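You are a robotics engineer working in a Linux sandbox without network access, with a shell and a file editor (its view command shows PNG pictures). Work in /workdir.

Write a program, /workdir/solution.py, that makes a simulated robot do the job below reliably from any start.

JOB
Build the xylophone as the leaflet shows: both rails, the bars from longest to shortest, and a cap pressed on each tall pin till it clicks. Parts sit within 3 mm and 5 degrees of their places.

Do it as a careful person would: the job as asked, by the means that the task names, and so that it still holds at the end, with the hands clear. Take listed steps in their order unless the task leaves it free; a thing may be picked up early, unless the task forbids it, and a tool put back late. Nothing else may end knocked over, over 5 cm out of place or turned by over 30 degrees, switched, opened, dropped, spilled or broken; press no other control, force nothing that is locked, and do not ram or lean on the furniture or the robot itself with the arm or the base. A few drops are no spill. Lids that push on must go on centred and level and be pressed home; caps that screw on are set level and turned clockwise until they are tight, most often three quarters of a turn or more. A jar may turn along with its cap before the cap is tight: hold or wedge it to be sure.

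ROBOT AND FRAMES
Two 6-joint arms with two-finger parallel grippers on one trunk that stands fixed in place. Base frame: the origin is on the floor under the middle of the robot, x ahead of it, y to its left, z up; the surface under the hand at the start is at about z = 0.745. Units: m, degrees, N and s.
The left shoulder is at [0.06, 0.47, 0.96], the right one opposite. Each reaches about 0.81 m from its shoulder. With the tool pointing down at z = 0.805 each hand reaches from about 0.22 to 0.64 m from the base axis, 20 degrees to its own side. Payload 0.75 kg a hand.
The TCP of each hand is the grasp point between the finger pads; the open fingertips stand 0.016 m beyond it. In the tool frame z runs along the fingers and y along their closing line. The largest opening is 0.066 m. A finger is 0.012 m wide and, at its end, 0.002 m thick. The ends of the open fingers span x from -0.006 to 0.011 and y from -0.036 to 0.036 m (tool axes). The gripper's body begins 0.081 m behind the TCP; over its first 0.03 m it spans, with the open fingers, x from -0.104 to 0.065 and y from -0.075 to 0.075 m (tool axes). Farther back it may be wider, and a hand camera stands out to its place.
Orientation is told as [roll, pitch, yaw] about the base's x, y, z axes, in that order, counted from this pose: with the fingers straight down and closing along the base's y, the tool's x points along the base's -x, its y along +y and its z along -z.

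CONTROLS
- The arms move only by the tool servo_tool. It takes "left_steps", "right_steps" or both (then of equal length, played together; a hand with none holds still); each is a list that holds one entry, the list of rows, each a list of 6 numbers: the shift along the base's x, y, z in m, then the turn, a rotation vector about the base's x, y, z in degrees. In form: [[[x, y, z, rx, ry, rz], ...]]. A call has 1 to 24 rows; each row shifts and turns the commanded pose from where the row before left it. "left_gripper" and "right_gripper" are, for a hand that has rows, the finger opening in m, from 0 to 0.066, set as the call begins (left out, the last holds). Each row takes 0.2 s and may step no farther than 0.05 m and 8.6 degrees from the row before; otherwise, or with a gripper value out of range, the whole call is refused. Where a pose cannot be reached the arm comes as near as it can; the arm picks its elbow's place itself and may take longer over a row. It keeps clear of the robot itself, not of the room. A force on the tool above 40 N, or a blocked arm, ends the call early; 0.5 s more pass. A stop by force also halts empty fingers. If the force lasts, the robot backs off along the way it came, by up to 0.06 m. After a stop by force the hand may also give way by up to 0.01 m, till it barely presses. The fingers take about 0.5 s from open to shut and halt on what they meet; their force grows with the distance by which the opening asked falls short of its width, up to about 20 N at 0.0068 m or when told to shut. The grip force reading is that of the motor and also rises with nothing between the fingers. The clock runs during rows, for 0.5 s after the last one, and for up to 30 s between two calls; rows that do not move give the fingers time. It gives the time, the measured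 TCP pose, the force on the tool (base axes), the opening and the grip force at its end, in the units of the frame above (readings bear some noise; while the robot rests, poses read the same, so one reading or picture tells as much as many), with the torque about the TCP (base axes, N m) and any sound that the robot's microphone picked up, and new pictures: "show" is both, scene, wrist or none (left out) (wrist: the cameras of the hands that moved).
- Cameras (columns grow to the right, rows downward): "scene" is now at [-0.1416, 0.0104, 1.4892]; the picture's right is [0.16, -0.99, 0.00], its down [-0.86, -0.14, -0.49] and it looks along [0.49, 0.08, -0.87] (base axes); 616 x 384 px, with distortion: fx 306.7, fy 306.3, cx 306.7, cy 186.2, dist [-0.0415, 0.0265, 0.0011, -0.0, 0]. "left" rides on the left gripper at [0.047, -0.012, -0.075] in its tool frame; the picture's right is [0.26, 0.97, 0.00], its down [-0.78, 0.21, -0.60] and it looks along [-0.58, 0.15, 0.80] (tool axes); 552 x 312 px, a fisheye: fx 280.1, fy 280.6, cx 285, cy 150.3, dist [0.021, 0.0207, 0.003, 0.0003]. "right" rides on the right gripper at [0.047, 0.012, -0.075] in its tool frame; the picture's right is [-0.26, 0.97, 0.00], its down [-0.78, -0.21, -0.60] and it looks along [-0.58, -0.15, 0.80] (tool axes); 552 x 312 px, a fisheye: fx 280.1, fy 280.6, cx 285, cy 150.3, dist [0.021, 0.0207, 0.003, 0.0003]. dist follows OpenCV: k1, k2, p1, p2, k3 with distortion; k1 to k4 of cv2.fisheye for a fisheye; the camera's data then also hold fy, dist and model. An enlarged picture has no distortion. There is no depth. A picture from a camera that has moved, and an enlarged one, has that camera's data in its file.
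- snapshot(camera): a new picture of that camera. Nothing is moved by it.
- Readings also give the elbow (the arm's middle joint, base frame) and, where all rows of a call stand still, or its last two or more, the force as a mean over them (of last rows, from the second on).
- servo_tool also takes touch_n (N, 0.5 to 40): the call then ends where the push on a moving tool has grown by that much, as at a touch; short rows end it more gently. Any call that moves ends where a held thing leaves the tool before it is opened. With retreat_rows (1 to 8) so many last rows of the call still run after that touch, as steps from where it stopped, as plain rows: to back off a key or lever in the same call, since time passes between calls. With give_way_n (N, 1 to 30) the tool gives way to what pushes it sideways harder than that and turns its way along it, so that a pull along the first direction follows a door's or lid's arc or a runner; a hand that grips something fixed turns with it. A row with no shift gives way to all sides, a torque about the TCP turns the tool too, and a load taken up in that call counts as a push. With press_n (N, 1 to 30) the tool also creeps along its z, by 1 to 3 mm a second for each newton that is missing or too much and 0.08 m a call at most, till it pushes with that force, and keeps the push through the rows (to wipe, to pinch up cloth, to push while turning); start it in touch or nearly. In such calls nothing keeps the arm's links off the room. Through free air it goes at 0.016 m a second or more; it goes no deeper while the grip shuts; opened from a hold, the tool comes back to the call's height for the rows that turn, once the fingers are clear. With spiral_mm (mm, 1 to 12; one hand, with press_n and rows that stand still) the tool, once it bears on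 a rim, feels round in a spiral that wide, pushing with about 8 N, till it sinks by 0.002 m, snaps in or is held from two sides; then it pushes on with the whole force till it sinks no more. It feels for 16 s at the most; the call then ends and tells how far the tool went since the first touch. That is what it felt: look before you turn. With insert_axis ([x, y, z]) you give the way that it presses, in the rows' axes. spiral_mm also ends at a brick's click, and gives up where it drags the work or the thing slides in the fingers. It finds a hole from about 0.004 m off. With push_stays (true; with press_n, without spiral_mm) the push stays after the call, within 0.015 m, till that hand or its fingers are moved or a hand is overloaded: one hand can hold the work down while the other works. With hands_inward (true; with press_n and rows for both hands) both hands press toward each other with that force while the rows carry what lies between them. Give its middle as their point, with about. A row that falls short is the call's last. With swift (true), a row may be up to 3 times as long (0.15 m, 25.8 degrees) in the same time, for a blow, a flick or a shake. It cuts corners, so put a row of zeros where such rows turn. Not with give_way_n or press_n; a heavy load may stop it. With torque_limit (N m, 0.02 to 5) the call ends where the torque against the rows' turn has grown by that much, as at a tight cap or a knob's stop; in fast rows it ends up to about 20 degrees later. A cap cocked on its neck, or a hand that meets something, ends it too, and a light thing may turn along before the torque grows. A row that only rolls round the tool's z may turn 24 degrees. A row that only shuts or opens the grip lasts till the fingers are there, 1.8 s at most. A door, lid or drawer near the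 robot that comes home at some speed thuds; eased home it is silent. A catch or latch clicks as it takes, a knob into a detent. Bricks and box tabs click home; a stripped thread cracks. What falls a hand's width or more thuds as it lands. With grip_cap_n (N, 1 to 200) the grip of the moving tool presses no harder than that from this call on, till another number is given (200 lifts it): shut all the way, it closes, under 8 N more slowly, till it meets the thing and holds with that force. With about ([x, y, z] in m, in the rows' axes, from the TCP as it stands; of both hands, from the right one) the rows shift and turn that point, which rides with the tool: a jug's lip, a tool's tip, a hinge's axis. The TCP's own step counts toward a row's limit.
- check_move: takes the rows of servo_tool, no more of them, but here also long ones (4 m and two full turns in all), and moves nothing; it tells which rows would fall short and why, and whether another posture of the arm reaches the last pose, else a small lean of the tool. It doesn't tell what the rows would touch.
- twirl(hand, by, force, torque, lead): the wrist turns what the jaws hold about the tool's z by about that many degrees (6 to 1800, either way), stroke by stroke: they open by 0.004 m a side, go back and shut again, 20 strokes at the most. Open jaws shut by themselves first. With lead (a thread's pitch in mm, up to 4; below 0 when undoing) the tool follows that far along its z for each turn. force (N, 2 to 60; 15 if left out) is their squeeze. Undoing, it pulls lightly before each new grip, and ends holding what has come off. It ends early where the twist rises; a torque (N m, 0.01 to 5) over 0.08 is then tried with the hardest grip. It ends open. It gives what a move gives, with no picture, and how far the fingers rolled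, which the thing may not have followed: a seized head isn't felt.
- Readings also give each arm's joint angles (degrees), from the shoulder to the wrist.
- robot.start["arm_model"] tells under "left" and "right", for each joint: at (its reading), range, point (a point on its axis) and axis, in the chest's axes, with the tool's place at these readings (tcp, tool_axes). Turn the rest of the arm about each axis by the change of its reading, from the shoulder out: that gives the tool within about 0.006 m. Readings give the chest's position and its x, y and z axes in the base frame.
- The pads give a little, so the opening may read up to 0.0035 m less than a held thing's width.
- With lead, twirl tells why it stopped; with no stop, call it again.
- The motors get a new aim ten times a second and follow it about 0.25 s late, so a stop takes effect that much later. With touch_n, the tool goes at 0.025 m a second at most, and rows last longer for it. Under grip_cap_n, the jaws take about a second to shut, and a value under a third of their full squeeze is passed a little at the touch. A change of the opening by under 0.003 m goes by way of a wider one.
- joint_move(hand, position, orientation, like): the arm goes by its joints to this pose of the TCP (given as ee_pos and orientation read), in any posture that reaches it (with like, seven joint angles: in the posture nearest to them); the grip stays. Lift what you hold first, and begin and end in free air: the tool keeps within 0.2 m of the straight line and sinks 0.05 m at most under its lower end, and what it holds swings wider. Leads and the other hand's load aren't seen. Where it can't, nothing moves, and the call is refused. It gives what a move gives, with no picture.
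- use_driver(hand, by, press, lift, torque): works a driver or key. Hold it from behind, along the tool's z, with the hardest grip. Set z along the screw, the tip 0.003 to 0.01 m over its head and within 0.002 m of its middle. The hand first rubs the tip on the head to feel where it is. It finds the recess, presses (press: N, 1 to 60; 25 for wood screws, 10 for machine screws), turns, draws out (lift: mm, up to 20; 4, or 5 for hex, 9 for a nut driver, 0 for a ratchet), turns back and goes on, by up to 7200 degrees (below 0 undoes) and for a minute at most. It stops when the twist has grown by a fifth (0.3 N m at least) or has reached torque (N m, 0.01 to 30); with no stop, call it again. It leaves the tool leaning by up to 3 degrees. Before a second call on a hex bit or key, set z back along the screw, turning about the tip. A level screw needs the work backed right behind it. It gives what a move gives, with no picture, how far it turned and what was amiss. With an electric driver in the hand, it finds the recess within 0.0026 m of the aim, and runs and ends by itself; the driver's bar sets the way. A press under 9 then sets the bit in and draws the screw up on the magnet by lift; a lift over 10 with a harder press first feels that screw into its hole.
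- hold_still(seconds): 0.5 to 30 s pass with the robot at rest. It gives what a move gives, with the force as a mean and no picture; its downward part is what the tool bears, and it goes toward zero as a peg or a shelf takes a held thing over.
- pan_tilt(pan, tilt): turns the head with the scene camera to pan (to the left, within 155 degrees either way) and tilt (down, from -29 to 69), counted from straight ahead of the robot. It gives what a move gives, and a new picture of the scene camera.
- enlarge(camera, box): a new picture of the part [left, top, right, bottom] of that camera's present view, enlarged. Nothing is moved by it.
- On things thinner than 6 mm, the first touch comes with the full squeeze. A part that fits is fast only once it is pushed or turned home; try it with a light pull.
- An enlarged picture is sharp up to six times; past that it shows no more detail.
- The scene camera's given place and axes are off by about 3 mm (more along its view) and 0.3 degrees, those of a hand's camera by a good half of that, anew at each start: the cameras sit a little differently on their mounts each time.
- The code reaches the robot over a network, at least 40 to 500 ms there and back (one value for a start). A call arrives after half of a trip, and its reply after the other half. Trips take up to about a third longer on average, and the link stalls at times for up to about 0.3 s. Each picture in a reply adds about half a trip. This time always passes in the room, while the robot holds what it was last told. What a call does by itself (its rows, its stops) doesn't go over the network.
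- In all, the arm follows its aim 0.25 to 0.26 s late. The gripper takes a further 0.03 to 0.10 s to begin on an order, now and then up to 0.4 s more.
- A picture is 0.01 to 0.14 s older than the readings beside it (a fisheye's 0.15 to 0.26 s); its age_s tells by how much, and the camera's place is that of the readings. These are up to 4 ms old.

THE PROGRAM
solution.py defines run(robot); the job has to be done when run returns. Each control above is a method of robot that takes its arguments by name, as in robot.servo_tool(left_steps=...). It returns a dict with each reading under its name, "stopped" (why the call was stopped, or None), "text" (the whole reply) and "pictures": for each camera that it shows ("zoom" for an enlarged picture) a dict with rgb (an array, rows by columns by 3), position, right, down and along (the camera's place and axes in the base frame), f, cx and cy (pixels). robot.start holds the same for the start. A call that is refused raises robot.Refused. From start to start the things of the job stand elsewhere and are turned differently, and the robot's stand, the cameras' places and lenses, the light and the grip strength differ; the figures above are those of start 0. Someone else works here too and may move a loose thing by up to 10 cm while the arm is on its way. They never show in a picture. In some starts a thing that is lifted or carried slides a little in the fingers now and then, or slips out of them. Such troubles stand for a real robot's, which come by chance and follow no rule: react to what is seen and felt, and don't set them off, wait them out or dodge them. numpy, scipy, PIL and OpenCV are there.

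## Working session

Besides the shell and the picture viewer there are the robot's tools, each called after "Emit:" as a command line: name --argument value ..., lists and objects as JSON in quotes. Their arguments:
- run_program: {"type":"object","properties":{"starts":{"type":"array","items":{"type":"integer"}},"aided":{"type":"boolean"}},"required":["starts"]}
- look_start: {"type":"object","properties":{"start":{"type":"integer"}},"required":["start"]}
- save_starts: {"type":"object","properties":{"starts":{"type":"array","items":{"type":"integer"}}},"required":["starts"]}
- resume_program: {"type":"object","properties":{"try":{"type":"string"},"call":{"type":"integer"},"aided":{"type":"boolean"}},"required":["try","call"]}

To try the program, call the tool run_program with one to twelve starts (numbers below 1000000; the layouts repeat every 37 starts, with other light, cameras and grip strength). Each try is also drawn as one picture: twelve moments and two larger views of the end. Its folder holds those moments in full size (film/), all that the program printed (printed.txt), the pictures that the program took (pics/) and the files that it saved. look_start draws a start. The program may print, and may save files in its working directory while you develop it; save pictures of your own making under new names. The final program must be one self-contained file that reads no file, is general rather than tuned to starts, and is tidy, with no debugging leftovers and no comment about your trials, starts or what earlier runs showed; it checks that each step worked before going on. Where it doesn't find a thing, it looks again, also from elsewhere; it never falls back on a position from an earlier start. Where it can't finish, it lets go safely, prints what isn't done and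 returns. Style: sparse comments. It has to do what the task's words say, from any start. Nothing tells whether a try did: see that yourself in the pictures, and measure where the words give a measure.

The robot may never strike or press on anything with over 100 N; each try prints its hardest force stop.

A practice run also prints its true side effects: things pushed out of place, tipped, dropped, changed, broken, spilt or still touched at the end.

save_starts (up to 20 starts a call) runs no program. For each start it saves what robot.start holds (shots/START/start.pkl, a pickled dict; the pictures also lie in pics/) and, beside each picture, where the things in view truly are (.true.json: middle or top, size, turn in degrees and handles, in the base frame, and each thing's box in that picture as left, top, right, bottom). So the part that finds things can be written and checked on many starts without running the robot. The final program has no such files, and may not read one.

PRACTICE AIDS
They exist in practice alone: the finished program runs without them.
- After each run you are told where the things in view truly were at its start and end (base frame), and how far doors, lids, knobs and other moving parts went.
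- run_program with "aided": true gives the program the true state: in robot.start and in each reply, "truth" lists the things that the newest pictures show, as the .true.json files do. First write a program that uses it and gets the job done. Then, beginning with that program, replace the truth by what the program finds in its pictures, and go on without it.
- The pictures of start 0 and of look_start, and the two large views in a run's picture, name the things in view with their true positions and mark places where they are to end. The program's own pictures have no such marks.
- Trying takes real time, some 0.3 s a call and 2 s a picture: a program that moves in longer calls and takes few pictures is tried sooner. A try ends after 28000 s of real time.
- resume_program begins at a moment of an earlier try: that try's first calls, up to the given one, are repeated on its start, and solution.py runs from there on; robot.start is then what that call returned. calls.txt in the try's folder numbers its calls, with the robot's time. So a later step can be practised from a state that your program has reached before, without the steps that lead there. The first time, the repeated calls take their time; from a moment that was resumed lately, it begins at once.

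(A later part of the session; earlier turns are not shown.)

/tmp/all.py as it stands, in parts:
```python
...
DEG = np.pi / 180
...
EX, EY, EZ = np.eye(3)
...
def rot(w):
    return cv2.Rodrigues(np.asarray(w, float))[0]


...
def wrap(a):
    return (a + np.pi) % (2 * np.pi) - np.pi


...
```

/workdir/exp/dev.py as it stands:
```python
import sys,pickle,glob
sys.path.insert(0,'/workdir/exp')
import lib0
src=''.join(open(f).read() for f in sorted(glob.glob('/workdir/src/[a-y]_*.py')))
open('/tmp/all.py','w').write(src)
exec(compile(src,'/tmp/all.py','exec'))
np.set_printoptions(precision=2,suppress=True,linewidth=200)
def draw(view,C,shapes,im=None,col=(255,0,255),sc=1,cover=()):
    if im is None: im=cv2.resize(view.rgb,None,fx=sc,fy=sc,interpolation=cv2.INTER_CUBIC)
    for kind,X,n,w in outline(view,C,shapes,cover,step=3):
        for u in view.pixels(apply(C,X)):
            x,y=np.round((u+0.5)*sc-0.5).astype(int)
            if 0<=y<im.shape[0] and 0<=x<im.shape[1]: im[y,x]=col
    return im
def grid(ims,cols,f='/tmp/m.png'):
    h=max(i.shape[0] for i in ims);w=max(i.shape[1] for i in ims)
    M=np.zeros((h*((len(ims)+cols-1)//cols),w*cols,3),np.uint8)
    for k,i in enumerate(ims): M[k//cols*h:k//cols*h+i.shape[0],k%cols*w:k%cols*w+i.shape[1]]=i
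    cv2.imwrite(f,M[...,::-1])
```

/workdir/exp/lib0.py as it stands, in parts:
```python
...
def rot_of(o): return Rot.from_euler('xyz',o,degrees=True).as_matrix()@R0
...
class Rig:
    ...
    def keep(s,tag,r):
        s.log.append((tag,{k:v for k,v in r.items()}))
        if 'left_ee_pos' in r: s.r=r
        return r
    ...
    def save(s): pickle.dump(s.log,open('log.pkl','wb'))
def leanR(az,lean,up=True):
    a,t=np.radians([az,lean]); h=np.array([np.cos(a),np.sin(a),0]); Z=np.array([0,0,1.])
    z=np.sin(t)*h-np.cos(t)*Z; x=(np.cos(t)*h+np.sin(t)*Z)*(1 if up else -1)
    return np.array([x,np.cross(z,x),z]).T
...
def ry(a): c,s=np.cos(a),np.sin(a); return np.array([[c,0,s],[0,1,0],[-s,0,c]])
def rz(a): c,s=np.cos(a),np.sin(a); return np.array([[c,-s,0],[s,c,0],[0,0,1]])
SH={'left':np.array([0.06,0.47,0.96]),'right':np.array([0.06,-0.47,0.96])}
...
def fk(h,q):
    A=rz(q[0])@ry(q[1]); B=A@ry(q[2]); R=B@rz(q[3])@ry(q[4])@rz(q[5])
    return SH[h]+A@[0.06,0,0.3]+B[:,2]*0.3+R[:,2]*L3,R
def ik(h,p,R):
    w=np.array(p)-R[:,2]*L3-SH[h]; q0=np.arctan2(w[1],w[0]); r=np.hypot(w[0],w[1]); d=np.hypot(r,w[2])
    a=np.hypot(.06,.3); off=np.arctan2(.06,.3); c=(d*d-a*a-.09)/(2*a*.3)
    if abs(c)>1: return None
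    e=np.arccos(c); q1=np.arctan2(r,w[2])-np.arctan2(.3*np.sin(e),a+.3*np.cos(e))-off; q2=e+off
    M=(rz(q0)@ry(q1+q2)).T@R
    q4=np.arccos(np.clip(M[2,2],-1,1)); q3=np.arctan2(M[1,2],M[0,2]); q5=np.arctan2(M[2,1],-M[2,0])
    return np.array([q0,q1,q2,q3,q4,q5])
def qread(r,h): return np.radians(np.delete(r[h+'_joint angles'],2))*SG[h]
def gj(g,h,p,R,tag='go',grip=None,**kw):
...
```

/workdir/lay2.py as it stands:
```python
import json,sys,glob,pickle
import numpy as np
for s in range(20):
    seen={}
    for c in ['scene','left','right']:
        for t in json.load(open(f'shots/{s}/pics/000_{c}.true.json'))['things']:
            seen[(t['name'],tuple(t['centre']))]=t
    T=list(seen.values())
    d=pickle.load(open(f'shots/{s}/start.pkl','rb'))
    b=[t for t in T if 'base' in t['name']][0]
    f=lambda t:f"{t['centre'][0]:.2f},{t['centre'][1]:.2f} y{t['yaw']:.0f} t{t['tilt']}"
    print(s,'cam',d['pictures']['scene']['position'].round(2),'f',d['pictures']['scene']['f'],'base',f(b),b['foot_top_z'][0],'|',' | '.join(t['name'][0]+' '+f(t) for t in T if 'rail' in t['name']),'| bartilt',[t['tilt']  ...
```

View /tmp/m.png

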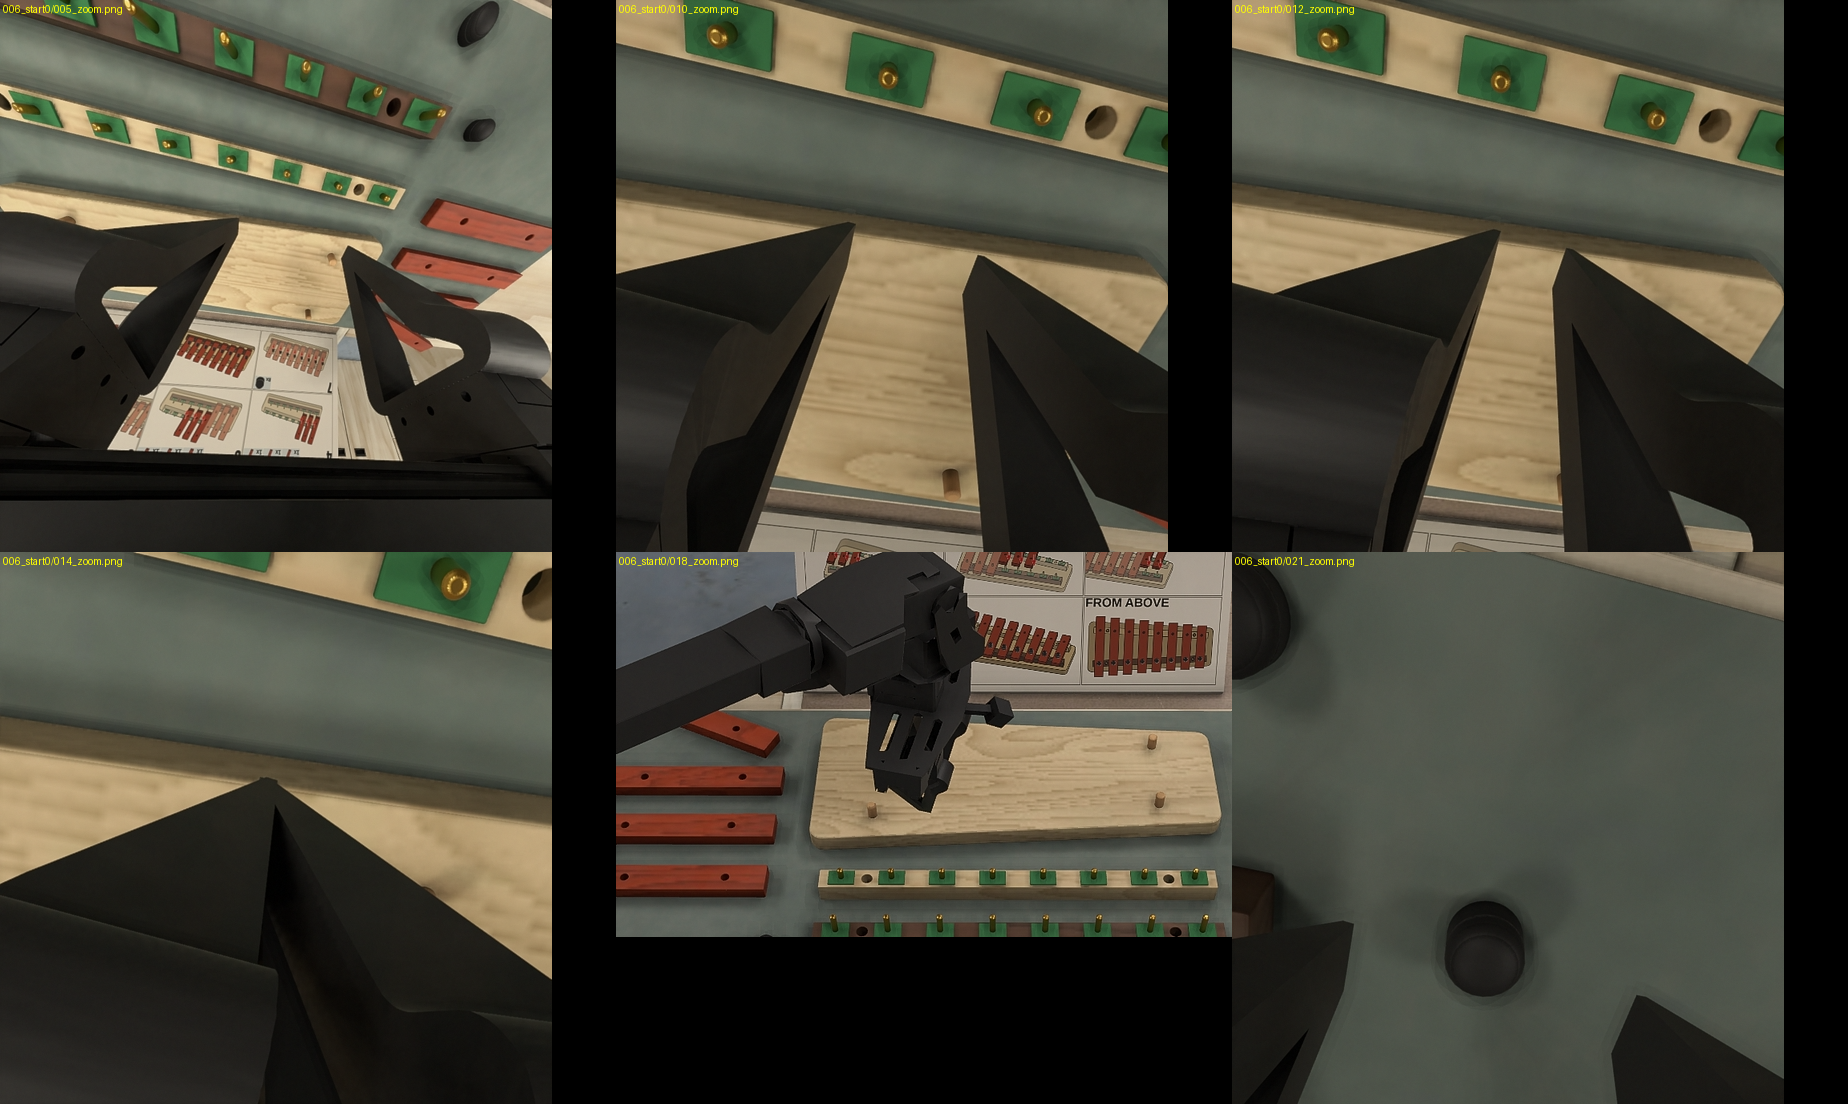

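```bash
cd /workdir && python lay2.py | cut -c1-210; python - <<'E'
import pickle,numpy as np,sys
sys.path.insert(0,'exp')
from lib0 import *
for s in (0,1,5,11):
    d=pickle.load(open(f'shots/{s}/start.pkl','rb'))
    if s==0: print(d.keys()); print(d['arm_model']['left'])
    print(d['chest position'],d['chest axes'])
    for h in('left','right'):
        p,R=fk(h,qread(d,h)); print(s,h,np.round((p-d[h+'_ee_pos'])*1000,2),np.round(Rot.from_matrix(R@rot_of(d[h+'_orientation']).T).as_rotvec(degrees=True),2))
E
```

```text
0 cam [-0.14  0.01  1.49] f 306.7 base 0.54,-0.02 y-90 t0 0.756 | w 0.36,-0.02 y-90 t0 | m 0.42,-0.02 y-90 t0 | bartilt [9] caps [0, 0, 0, 90, 0] []
1 cam [-0.13  0.01  1.51] f 249.0 base 0.58,0.13 y-90 t0 0.756 | w 0.42,0.10 y-86 t0 | m 0.32,0.13 y-89 t90 | bartilt [8] caps [180, 0, 0, 0, 0] []
2 cam [-0.13  0.01  1.5 ] f 308.6 base 0.54,-0.02 y-91 t0 0.756 | w 0.37,-0.01 y-91 t0 | m 0.42,-0.04 y84 t0 | bartilt [8, 7, 12] caps [0, 0, 0, 0, 90] []
3 cam [-0.13 -0.    1.51] f 315.9 base 0.59,0.02 y-91 t0 0.756 | w 0.42,0.03 y-91 t0 | m 0.47,0.02 y-91 t0 | bartilt [19, 7] caps [0, 0, 0, 0, 0] []
4 cam [-0.13  0.    1.5 ] f 327.4 base 0.54,-0.02 y-90 t0 0.756 | w 0.36,-0.02 y-90 t0 | m 0.42,-0.02 y-90 t0 | bartilt [6] caps [0, 0, 0, 0, 90] []
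5 cam [-0.14 -0.    1.49] f 282.9 base 0.54,-0.02 y-90 t0 0.756 | w 0.36,-0.02 y-90 t0 | m 0.42,-0.02 y-90 t0 | bartilt [11, 9, 9] caps [0, 0, 0, 0, 0] []
6 cam [-0.13  0.02  1.5 ] f 243.8 base 0.53,0.00 y-92 t0 0.756 | w 0.36,0.01 y-92 t0 | m 0.42,0.01 y-92 t0 | bartilt [28, 36] caps [90, 0, 0, 0, 0] []
7 cam [-0.12  0.01  1.51] f 290.8 base 0.53,0.01 y-89 t0 0.756 | w 0.36,0.00 y-89 t0 | m 0.41,0.00 y-89 t0 | bartilt [7, 35] caps [0, 0, 86, 0, 0] []
8 cam [-0.13  0.01  1.5 ] f 291.0 base 0.54,0.03 y-90 t0 0.756 | w 0.35,0.04 y90 t0 | m 0.42,0.03 y-90 t0 | bartilt [15, 27] caps [0, 0, 0, 0, 0] []
9 cam [-0.13  0.01  1.51] f 260.1 base 0.54,0.03 y-90 t0 0.756 | w 0.33,0.01 y80 t0 | m 0.42,0.03 y-90 t0 | bartilt [10] caps [0, 0, 0, 0, 0] []
10 cam [-0.13 -0.    1.5 ] f 309.9 base 0.52,0.06 y-90 t0 0.756 | w 0.29,0.19 y90 t0 | m 0.41,0.06 y-90 t0 | bartilt [] caps [0, 0, 0, 0, 90] []
11 cam [-0.14  0.01  1.49] f 278.0 base 0.56,-0.03 y-96 t0 0.756 | w 0.36,-0.02 y-90 t0 | m 0.42,-0.02 y-90 t0 | bartilt [38] caps [0, 86, 0, 0, 0] []
12 cam [-0.13  0.    1.51] f 313.6 base 0.52,0.01 y-91 t0 0.756 | w 0.35,0.01 y-91 t0 | m 0.41,0.01 y-91 t0 | bartilt [11] caps [0, 0, 0, 0, 0] []
13 cam [-0.13  0.    1.51] f 266.5 base 0.48,0.08 y-90 t0 0.756 | w 0.32,0.08 y-90 t0 | m 0.37,0.08 y-90 t0 | bartilt [] caps [0, 0, 0, 0, 0] []
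14 cam [-0.14  0.    1.49] f 292.3 base 0.54,-0.02 y-90 t0 0.756 | w 0.36,-0.02 y-90 t0 | m 0.42,-0.02 y-90 t0 | bartilt [15] caps [0, 0, 0, 0, 0] []
15 cam [-0.14 -0.02  1.49] f 276.1 base 0.54,-0.07 y-90 t0 0.756 | w 0.36,-0.07 y-90 t0 | m 0.42,-0.07 y-90 t0 | bartilt [] caps [90, 0, 0, 0, 0] []
16 cam [-0.14  0.01  1.49] f 289.8 base 0.54,0.00 y-90 t0 0.756 | w 0.36,0.00 y-90 t0 | m 0.42,0.00 y-90 t0 | bartilt [15, 26] caps [0, 0, 90, 0, 0] []
17 cam [-0.13  0.01  1.51] f 254.4 base 0.54,-0.02 y-90 t0 0.756 | w 0.36,-0.02 y-90 t0 | m 0.42,-0.02 y-90 t0 | bartilt [41, 15] caps [90, 0, 0, 0, 0] []
18 cam [-0.14 -0.02  1.5 ] f 263.7 base 0.53,-0.03 y-88 t0 0.756 | w 0.36,-0.04 y-88 t0 | m 0.41,-0.04 y-88 t0 | bartilt [] caps [0, 0, 0, 0, 0] []
19 cam [-0.13  0.01  1.5 ] f 297.8 base 0.54,-0.01 y-91 t0 0.756 | w 0.37,-0.01 y-91 t0 | m 0.42,-0.01 y-91 t0 | bartilt [7] caps [0, 0, 0, 0, 0] []
dict_keys(['stopped', 'text', 'clock', 'left_ee_pos', 'left_orientation', 'left_wrist_force', 'left_ft_torque', 'left_grip_width', 'left_grasp_force', 'left_joint angles', 'left_elbow', 'right_ee_pos', 'right_orientation', 'right_wrist_force', 'right_ft_torque', 'right_grip_width', 'right_grasp_force', 'right_joint angles', 'right_elbow', 'chest position', 'chest axes', 'head pan, tilt', 'pictures', 'arm_model'])
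{'at': [60.76, 19.36, 0.0, 60.52, 0.03, 101.4, 60.49], 'range': [[-175.0, 175.0], [-104.0, 70.0], [0.0, 0.0], [2.0, 178.0], [-175.0, 175.0], [-105.0, 126.0], [-175.0, 175.0]], 'point': [[0.06, 0.47, -0.048], [0.06, 0.47, 0.0], [0.06, 0.47, 0.0], [0.136, 0.3342, 0.2633], [0.2322, 0.1624, 0.2985], [0.2803, 0.0765, 0.316], [0.2791, 0.0785, 0.2113]], 'axis': [[0.0, 0.0, -1.0], [0.8726, 0.4885, 0.0], [0.0, 0.0, 0.0], [0.8726, 0.4885, 0.0], [-0.4809, 0.859, -0.1758], [0.8726, 0.4884, -0.0006], [0.0114, -0.0192, 0.9998]], 'slides': [False, False, False, False, False, False, False], 'tcp': [0.2781, 0.0803, 0.1163], 'tool_axes': [[-0.9999, 0.0039, 0.0107], [0.0041, 0.9998, 0.0191], [-0.0106, 0.0192, -0.9998]]}
[0.0, -0.0, 0.9598] [[1.0, 0.0, 0.0], [0.0, 1.0, 0.0], [0.0, 0.0, 1.0]]
0 left [ 0.   -0.55 -0.5 ] [ 0.03  0.04 -0.09]
0 right [ 0.01  0.28 -0.11] [-0.04  0.09 -0.01]
[0.0001, -0.0001, 0.9599] [[1.0, 0.0, 0.0], [0.0, 1.0, 0.0], [0.0, 0.0, 1.0]]
1 left [ 0.34 -0.18 -0.13] [-0.03  0.02  0.01]
1 right [-0.08  0.58  0.2 ] [0.05 0.06 0.09]
[0.0, 0.0001, 0.96] [[1.0, 0.0, 0.0], [0.0, 1.0, 0.0], [0.0, 0.0, 1.0]]
5 left [ 0.15 -0.8  -0.18] [-0.01  0.04 -0.1 ]
5 right [ 0.25 -0.03  0.47] [ 0.01 -0.04 -0.01]
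[0.0002, -0.0, 0.96] [[1.0, 0.0, 0.0], [0.0, 1.0, 0.0], [0.0, 0.0, 1.0]]
11 left [ 0.2  -0.36 -0.23] [ 0.11  0.01 -0.09]
11 right [0.1  0.36 0.3 ] [-0.03  0.06  0.09]
```

```bash
cd /workdir && cat > exp/stiff.py <<'E'
exec(open('/workdir/exp/dev.py').read())
from lib0 import fk,ik,rot_of,SH,rz,ry
L=pickle.load(open('runs/010_start0/log.pkl','rb'))
def chain(q):
    A=rz(q[0])@ry(q[1]); B=A@ry(q[2]); Cc=B@rz(q[3]); R=Cc@ry(q[4])@rz(q[5])
    e=A@[.06,0,.3]; w=e+B[:,2]*.3
    return [(EZ,0*e),(A[:,1],0*e),(A[:,1],e),(B[:,2],w),(Cc[:,1],w),(R[:,2],w)],e,w,R,A,B
for h in('left','right'):
    rows=[];prev=None
    for t,r in L:
        if r.get('hand')!=h: continue
        q=ik(h,r[h+'_ee_pos'],rot_of(r[h+'_orientation'])); J,e,w,R,A,B=chain(q); p=w+R[:,2]*.1997
        F=np.array(r[h+'_wrist_force']);M=np.array(r[h+'_ft_torque'])
        tau=np.array([a@(np.cross(p-o,F)+M) for a,o in J])
        d=wrap(r['qcmd']-q)
        G=lambda c,l:np.array([a@np.cross(c-o,-EZ)*(l>=i) for i,(a,o) in enumerate(J)])
        # gravity features
        feats=np.array([[a@np.cross(v,-EZ)*(l>=i) for i,(a,o) in enumerate(J)] for v,l in((A[:,2],1),(A[:,0],1),(B[:,2],2),(R[:,2],5),(R[:,0],5))])
        if prev is not None: rows.append((t,d,tau,feats,np.sign(r['qcmd']-prev),np.abs(r['qcmd']-prev)))
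        prev=r['qcmd']
    print(h,len(rows))
    for j in range(6):
        d=np.array([r[1][j] for r in rows]); tau=np.array([r[2][j] for r in rows]); Fe=np.array([r[3][:,j] for r in rows])
        X=np.c_[tau,Fe,np.ones(len(d))]; c=np.linalg.lstsq(X,d,rcond=1e-6)[0]
        big=np.array([r[5][j]>3*DEG for r in rows]); sg=np.array([r[4][j] for r in rows])
        print(j,'K %.1f'%(-1/c[0]),'grav',c[1:]/DEG,'res %.3f'%(np.std(d-X@c)/DEG),'| tau fric %.2f sd %.2f'%(np.mean((tau*sg)[big]),np.std((tau*sg)[big])), 'mean tau %.2f'%np.mean(tau[big]-sg[big]*np.mean((tau*sg)[big])))
        X=np.c_[sg,Fe,np.ones(len(d))][big]; c=np.linalg.lstsq(X,d[big],rcond=1e-6)[0]; print('      band %.2f'%(c[0]/DEG),c[1:]/DEG,'res %.3f'%(np.std(d[big]-X@c)/DEG),big.sum())
E
python exp/stiff.py
```

```text
left 79
0 K 14777.2 grav [ 0.    0.    0.    0.    0.   -0.07] res 0.321 | tau fric -0.34 sd 0.96 mean tau -0.00
      band 0.13 [ 0.    0.    0.    0.    0.   -0.15] res 0.490 14
1 K 326.1 grav [ 0.65  0.27  0.57  2.96 -1.29 -2.08] res 0.566 | tau fric 0.29 sd 0.55 mean tau 0.37
      band 0.80 [-0.42  2.31 -3.25  0.18 -0.92  0.53] res 0.165 21
2 K 368.1 grav [-0.    0.    2.46 -1.99  1.78 -1.19] res 0.313 | tau fric -3.11 sd 0.52 mean tau 0.04
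      band 0.51 [ 0.    0.    1.94 -3.64  1.87 -0.62] res 0.497 22
3 K -377.6 grav [-0.    0.    0.   -3.94  0.97  0.74] res 0.379 | tau fric 0.11 sd 0.26 mean tau -0.10
      band 0.24 [-0.   -0.    0.   -3.02  0.63  0.47] res 0.526 16
4 K 4447.2 grav [-0.    0.    0.    0.44 -2.46 -2.67] res 0.280 | tau fric 0.62 sd 2.28 mean tau -0.18
      band 0.12 [-0.   -0.    0.    1.29 -2.34 -2.56] res 0.466 19
5 K 16.3 grav [ -0.     0.     0.     0.   -22.85  -0.91] res 0.516 | tau fric -0.09 sd 0.03 mean tau -0.00
      band 0.56 [  0.     0.     0.    -0.   -16.72  -0.59] res 0.524 22
right 20
0 K 396.9 grav [0.   0.   0.   0.   0.   0.18] res 0.311 | tau fric -0.29 sd 0.86 mean tau -0.27
      band 0.19 [0.   0.   0.   0.   0.   0.33] res 0.296 12
1 K 1715.7 grav [ 0.87 -2.46  4.78  0.62 -0.45 -3.39] res 0.552 | tau fric 0.49 sd 0.57 mean tau 0.51
      band 0.64 [-0.21  1.29 -2.14  0.27 -0.72  0.09] res 0.239 17
2 K 364.4 grav [ 0.    0.    1.   -1.58  1.35 -0.04] res 0.622 | tau fric -3.27 sd 0.64 mean tau 0.37
      band 0.65 [-0.    0.    1.88 -4.05  1.55 -0.72] res 0.618 17
3 K -81.6 grav [ 0.    0.    0.   -1.02 -0.93 -0.56] res 0.496 | tau fric -0.02 sd 0.29 mean tau 0.07
      band 0.14 [ 0.    0.    0.   -0.82 -0.91 -0.51] res 0.508 15
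4 K 2111.8 grav [ 0.    0.    0.   -0.55 -1.98 -1.74] res 0.683 | tau fric 0.46 sd 2.19 mean tau 0.25
      band 0.28 [-0.   -0.    0.    1.82 -1.96 -1.82] res 0.677 18
5 K 18.5 grav [  0.     0.     0.     0.   -27.95   0.57] res 0.491 | tau fric -0.09 sd 0.04 mean tau -0.00
      band 0.38 [  0.     0.     0.     0.   -30.04   0.53] res 0.457 18
```

```bash
cd /workdir && cat > exp/stiff2.py <<'E'
exec(open('/workdir/exp/dev.py').read())
from lib0 import fk,ik,rot_of,SH,rz,ry
from scipy.optimize import least_squares
L=pickle.load(open('runs/010_start0/log.pkl','rb'))
def chain(q):
    A=rz(q[0])@ry(q[1]); B=A@ry(q[2]); Cc=B@rz(q[3]); R=Cc@ry(q[4])@rz(q[5])
    e=A@[.06,0,.3]; w=e+B[:,2]*.3
    return [(EZ,0*e),(A[:,1],0*e),(A[:,1],e),(B[:,2],w),(Cc[:,1],w),(R[:,2],w)],e,w,R,A,B
for h in('left','right'):
    rows=[];prev=None
    for t,r in L:
        if r.get('hand')!=h: continue
        q=ik(h,r[h+'_ee_pos'],rot_of(r[h+'_orientation'])); J,e,w,R,A,B=chain(q)
        feats=np.array([[a@np.cross(v,-EZ)*(l>=i) for i,(a,o) in enumerate(J)] for v,l in((A[:,2],1),(A[:,0],1),(B[:,2],2),(R[:,2],5),(R[:,0],5))])
        if prev is not None and t!='walk': rows.append((q,r['qcmd'],feats,np.sign(r['qcmd']-prev),np.abs(r['qcmd']-prev)>3*DEG))
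        prev=r['qcmd']
    def res(x,show=False):
        D=[]
        for q,u,fe,sg,big in rows:
            p,R=fk(h,u); D.append(wrap(ik(h,p+x[:3],rot(x[3:])@R)-q))
        D=np.array(D); out=[]
        for j in range(6):
            big=np.array([r[4][j] for r in rows]); X=np.array([np.r_[r[3][j],r[2][:,j]] for r in rows])[big]
            c=np.linalg.lstsq(X,D[big,j],rcond=1e-6)[0]; out.append((D[big,j]-X@c)/DEG)
            if show: print(j,c/DEG,'res %.3f'%out[-1].std(),out[-1])
        return np.concatenate(out)
    x=least_squares(res,np.zeros(6),x_scale=.01,loss='soft_l1',f_scale=.2).x; print(h,x[:3]*1000,x[3:]/DEG); res(x,True)
    
E
python exp/stiff2.py
```

```text
left [-3.63  2.66 10.21] [0.1  0.88 1.2 ]
0 [0.21 0.   0.   0.   0.   0.  ] res 0.317 [-0.03 -0.14  0.02 -0.04  0.02  0.45  0.11 -0.41 -0.34 -0.06  0.1  -0.02  0.23 -0.95]
1 [ 0.78 -1.59  0.57 -1.39 -0.76 -0.85] res 0.156 [-0.12  0.07  0.04 -0.11 -0.18  0.03 -0.17  0.11 -0.06  0.03 -0.01 -0.38  0.23 -0.04  0.29 -0.12  0.21  0.06  0.22 -0.06 -0.04]
2 [ 0.31 -0.   -0.    0.35 -2.85  1.73] res 0.375 [ 0.1   0.07  0.03  0.18  0.23  0.39 -0.04  0.38 -0.    0.24  0.2  -0.42 -0.91 -0.52  0.24 -0.05  0.65 -0.51 -0.54  0.14 -0.24  0.48]
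3 [ 0.2   0.    0.    0.    0.42 -0.18] res 0.532 [ 0.18  0.05  0.36 -0.17  0.02  0.29 -0.23  0.1   0.01  0.17 -0.82  0.02 -0.54  0.19 -0.52  1.71]
4 [ 0.24  0.    0.    0.    1.86 -1.93] res 0.510 [-0.39 -0.53 -0.37 -0.82  0.03 -0.86  0.07 -0.18  0.84 -0.71  0.37  0.21  0.06 -0.34  0.86  0.48 -0.48  0.01 -0.74]
5 [  0.44   0.     0.     0.    -0.   -29.27] res 0.839 [ 0.46  0.01 -0.04 -0.22  0.18 -0.    0.29  0.28  0.44  0.36  0.48  0.62 -1.07 -1.99 -1.22 -1.62 -1.81 -1.14  0.21  0.15  0.33 -1.48]
right [-4.92 -4.52  4.74] [-0.26  1.51 -0.75]
0 [0.31 0.   0.   0.   0.   0.  ] res 0.241 [ 0.2   0.    0.14  0.29 -0.09 -0.27  0.11 -0.19  0.38 -0.49 -0.2  -0.04]
1 [ 0.65 -1.29 -0.01 -1.14 -0.12 -0.78] res 0.247 [-0.04  0.07  0.01  0.01 -0.25 -0.02 -0.29 -0.11 -0.02 -0.03 -0.07 -0.26  0.26 -0.15  0.84  0.03  0.  ]
2 [ 0.45  0.    0.    0.97 -2.47  1.41] res 0.544 [ 0.   -0.01  0.29  0.14  0.72  0.11  0.54  0.23 -0.37 -0.35  0.51 -0.65  0.42  0.2  -1.65 -0.3   0.27]
3 [ 0.32  0.    0.    0.    3.14 -1.16] res 0.429 [ 1.05 -0.47  0.55 -0.08  0.2  -0.35 -0.57  0.01 -0.07  0.56 -0.22  0.08 -0.12  0.52 -0.18]
4 [ 0.44  0.    0.    0.    3.17 -1.93] res 0.662 [-0.08 -0.33 -0.04  0.18 -0.85 -1.1  -0.1  -0.56 -0.12 -0.34  0.11 -0.01 -0.47  1.33 -0.26  1.61  0.36 -0.83]
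5 [  0.39   0.     0.     0.     0.   -18.03] res 0.370 [ 0.15 -0.11 -0.25 -0.23 -0.09  0.11 -0.31  0.05 -0.03 -0.08  0.5   0.51  0.31  1.13  0.7  -0.05  0.55  0.18]
```

```bash
cd /workdir && cat > exp/e6.py <<'E'
def run(robot):
    g=Rig(robot)
    try: main(robot,g)
    finally:
        for t,r in g.log: r.pop('pictures',None)
        g.save()
def main(robot,g):
    h='left'
    def gq(q,tag,**kw): return gj(g,h,*fk(h,q),tag=tag,**kw)
    g.keep('zero0',robot.servo_tool(left_steps=[[[0]*6]]))
    g.keep('zero0',robot.servo_tool(left_steps=[[[0.01,0,0,0,0,0]]]))
    g.keep('zero0',robot.servo_tool(left_steps=[[[-0.01,0,0,0,0,0]]]))
    A=np.array([0.42,0.1,0.93]); B=np.array([0.33,0.3,1.0])
    for i in range(3):
        gj(g,h,A,leanR(0,35),tag='A'); gj(g,h,B,leanR(30,20),tag='B')
    gj(g,h,A,leanR(0,35),tag='A')
    for i in range(2): gj(g,h,A,leanR(0,35),tag='Az')
    gj(g,h,A,leanR(0,35),tag='Ag',grip=0.02); gj(g,h,A,leanR(0,35),tag='Ag',grip=0.05); gj(g,h,A,leanR(0,35),tag='Ag',grip=0.0)
    q=ik(h,A,leanR(0,35))
    for s in (3,0,-3,0,0.3,0.6,0.9,1.2,1.5,1.8,2.1,1.8,1.5,1.2,0.9,0.6,0.3,0,-0.3,-0.6):
        gq(q+np.radians(s)*np.array([1,-1,1,1,1,1]),'all')
    P=np.array([0.30,0.30,0.80])
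    gj(g,h,P+[0,0,.1],leanR(0,35),tag='T'); gj(g,h,P,leanR(0,35),tag='T')
    r=g.keep('touch',robot.servo_tool(left_steps=[[[0,0,-0.004,0,0,0]]*20],touch_n=8))
    g.keep('tz',robot.servo_tool(left_steps=[[[0]*6]]))
    for i in range(6): g.keep('tup',robot.servo_tool(left_steps=[[[0,0,0.005,0,0,0]]]))
    for i in range(12): g.keep('tdn',robot.servo_tool(left_steps=[[[0,0,-0.004,0,0,0]]]))
    for i in range(3): g.keep('tz',robot.servo_tool(left_steps=[[[0]*6]]))
    for i in range(4): g.keep('tup',robot.servo_tool(left_steps=[[[0,0,0.012,0,0,0]]]))
E
cat exp/lib0.py exp/e6.py > solution.py
```

```text
(no output)
```

Emit:
run_program --starts '[0,37,74]'

```text
start 0: the program ran to its end; ended at 85 s after 65 calls; force stops 0; side effects: none; picture: runs/011_start0/film.png
truly, at the start (base frame, m): xylophone base middle [0.535, -0.02, 0.772], turned -90.0 degrees; walnut pin rail middle [0.365, -0.02, 0.776], turned -90.0 degrees; maple pin rail middle [0.418, -0.02, 0.771], turned -90.0 degrees; longest padauk bar middle [0.62, 0.287, 0.762], turned 65.0 degrees; second padauk bar middle [0.481, 0.276, 0.762], turned -90.0 degrees; third padauk bar middle [0.538, 0.273, 0.762], turned -90.0 degrees; fourth padauk bar middle [0.424, 0.269, 0.762], turned -90.0 degrees; fifth padauk bar middle [0.573, -0.36, 0.762], turned 79.0 degrees; sixth padauk bar middle [0.393, -0.408, 0.762], turned -12.0 degrees; seventh padauk bar middle [0.667, -0.332, 0.758], turned 122.0 degrees; shortest padauk bar middle [0.481, -0.294, 0.762], turned -90.0 degrees; pin cap middle [0.36, 0.184, 0.763], turned -157.0 degrees; pin cap middle [0.306, 0.03, 0.763], turned 110.0 degrees; pin cap middle [0.319, 0.14, 0.763], turned 66.0 degrees; pin cap middle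 [0.421, 0.389, 0.752], turned -180.0 degrees; pin cap middle [0.326, -0.05, 0.763], turned -55.0 degrees
truly, at the end (base frame, m): xylophone base middle [0.535, -0.02, 0.772], turned -90.0 degrees; walnut pin rail middle [0.365, -0.02, 0.776], turned -90.0 degrees; maple pin rail middle [0.418, -0.02, 0.771], turned -90.0 degrees; longest padauk bar middle [0.62, 0.287, 0.762], turned 65.0 degrees; second padauk bar middle [0.481, 0.276, 0.762], turned -90.0 degrees; third padauk bar middle [0.538, 0.273, 0.762], turned -90.0 degrees; fourth padauk bar middle [0.424, 0.269, 0.762], turned -90.0 degrees; fifth padauk bar middle [0.573, -0.36, 0.762], turned 79.0 degrees; sixth padauk bar middle [0.393, -0.408, 0.762], turned -12.0 degrees; seventh padauk bar middle [0.667, -0.332, 0.758], turned 122.0 degrees; shortest padauk bar middle [0.481, -0.294, 0.762], turned -90.0 degrees; pin cap middle [0.36, 0.184, 0.763], turned -157.0 degrees; pin cap middle [0.306, 0.03, 0.763], turned 110.0 degrees; pin cap middle [0.319, 0.14, 0.763], turned 66.0 degrees; pin cap middle [0.421, 0.389, 0.752], turned -180.0 degrees; pin cap middle [0.326, -0.05, 0.763], turned -55.0 degrees

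start 37: the program ran to its end; ended at 84 s after 65 calls; force stops 0; side effects: none; picture: runs/011_start37/film.png
truly, at the start (base frame, m): xylophone base middle [0.535, -0.02, 0.772], turned -90.0 degrees; walnut pin rail middle [0.365, -0.02, 0.776], turned -90.0 degrees; maple pin rail middle [0.418, -0.02, 0.771], turned -90.0 degrees; longest padauk bar middle [0.62, 0.287, 0.762], turned 65.0 degrees; second padauk bar middle [0.481, 0.276, 0.762], turned -90.0 degrees; third padauk bar middle [0.538, 0.273, 0.762], turned -90.0 degrees; fourth padauk bar middle [0.424, 0.269, 0.762], turned -90.0 degrees; fifth padauk bar middle [0.573, -0.36, 0.762], turned 79.0 degrees; sixth padauk bar middle [0.393, -0.408, 0.762], turned -12.0 degrees; seventh padauk bar middle [0.667, -0.332, 0.758], turned 122.0 degrees; shortest padauk bar middle [0.481, -0.294, 0.762], turned -90.0 degrees; pin cap middle [0.36, 0.184, 0.763], turned -157.0 degrees; pin cap middle [0.306, 0.03, 0.763], turned 110.0 degrees; pin cap middle [0.319, 0.14, 0.763], turned 66.0 degrees; pin cap middle [0.421, 0.389, 0.752], turned -180.0 degrees; pin cap middle [0.326, -0.05, 0.763], turned -55.0 degrees
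truly, at the end (base frame, m): xylophone base middle [0.535, -0.02, 0.772], turned -90.0 degrees; walnut pin rail middle [0.365, -0.02, 0.776], turned -90.0 degrees; maple pin rail middle [0.418, -0.02, 0.771], turned -90.0 degrees; longest padauk bar middle [0.62, 0.287, 0.762], turned 65.0 degrees; second padauk bar middle [0.481, 0.276, 0.762], turned -90.0 degrees; third padauk bar middle [0.538, 0.273, 0.762], turned -90.0 degrees; fourth padauk bar middle [0.424, 0.269, 0.762], turned -90.0 degrees; fifth padauk bar middle [0.573, -0.36, 0.762], turned 79.0 degrees; sixth padauk bar middle [0.393, -0.408, 0.762], turned -12.0 degrees; seventh padauk bar middle [0.667, -0.332, 0.758], turned 122.0 degrees; shortest padauk bar middle [0.481, -0.294, 0.762], turned -90.0 degrees; pin cap middle [0.36, 0.184, 0.763], turned -157.0 degrees; pin cap middle [0.306, 0.03, 0.763], turned 110.0 degrees; pin cap middle [0.319, 0.14, 0.763], turned 66.0 degrees; pin cap middle [0.421, 0.389, 0.752], turned -180.0 degrees; pin cap middle [0.326, -0.05, 0.763], turned -55.0 degrees

start 74: the program ran to its end; ended at 82 s after 65 calls; force stops 0; side effects: none; picture: runs/011_start74/film.png
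truly, at the start (base frame, m): xylophone base middle [0.535, -0.02, 0.772], turned -90.0 degrees; walnut pin rail middle [0.365, -0.02, 0.776], turned -90.0 degrees; maple pin rail middle [0.418, -0.02, 0.771], turned -90.0 degrees; longest padauk bar middle [0.62, 0.287, 0.762], turned 65.0 degrees; second padauk bar middle [0.481, 0.276, 0.762], turned -90.0 degrees; third padauk bar middle [0.538, 0.273, 0.762], turned -90.0 degrees; fourth padauk bar middle [0.424, 0.269, 0.762], turned -90.0 degrees; fifth padauk bar middle [0.573, -0.36, 0.762], turned 79.0 degrees; sixth padauk bar middle [0.393, -0.408, 0.762], turned -12.0 degrees; seventh padauk bar middle [0.667, -0.332, 0.758], turned 122.0 degrees; shortest padauk bar middle [0.481, -0.294, 0.762], turned -90.0 degrees; pin cap middle [0.36, 0.184, 0.763], turned -157.0 degrees; pin cap middle [0.306, 0.03, 0.763], turned 110.0 degrees; pin cap middle [0.319, 0.14, 0.763], turned 66.0 degrees; pin cap middle [0.421, 0.389, 0.752], turned -180.0 degrees; pin cap middle [0.326, -0.05, 0.763], turned -55.0 degrees
truly, at the end (base frame, m): xylophone base middle [0.535, -0.02, 0.772], turned -90.0 degrees; walnut pin rail middle [0.365, -0.02, 0.776], turned -90.0 degrees; maple pin rail middle [0.418, -0.02, 0.771], turned -90.0 degrees; longest padauk bar middle [0.62, 0.287, 0.762], turned 65.0 degrees; second padauk bar middle [0.481, 0.276, 0.762], turned -90.0 degrees; third padauk bar middle [0.538, 0.273, 0.762], turned -90.0 degrees; fourth padauk bar middle [0.424, 0.269, 0.762], turned -90.0 degrees; fifth padauk bar middle [0.573, -0.36, 0.762], turned 79.0 degrees; sixth padauk bar middle [0.393, -0.408, 0.762], turned -12.0 degrees; seventh padauk bar middle [0.667, -0.332, 0.758], turned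 122.0 degrees; shortest padauk bar middle [0.481, -0.294, 0.762], turned -90.0 degrees; pin cap middle [0.36, 0.184, 0.763], turned -157.0 degrees; pin cap middle [0.306, 0.03, 0.763], turned 110.0 degrees; pin cap middle [0.319, 0.14, 0.763], turned 66.0 degrees; pin cap middle [0.421, 0.389, 0.752], turned -180.0 degrees; pin cap middle [0.326, -0.05, 0.763], turned -55.0 degrees
```

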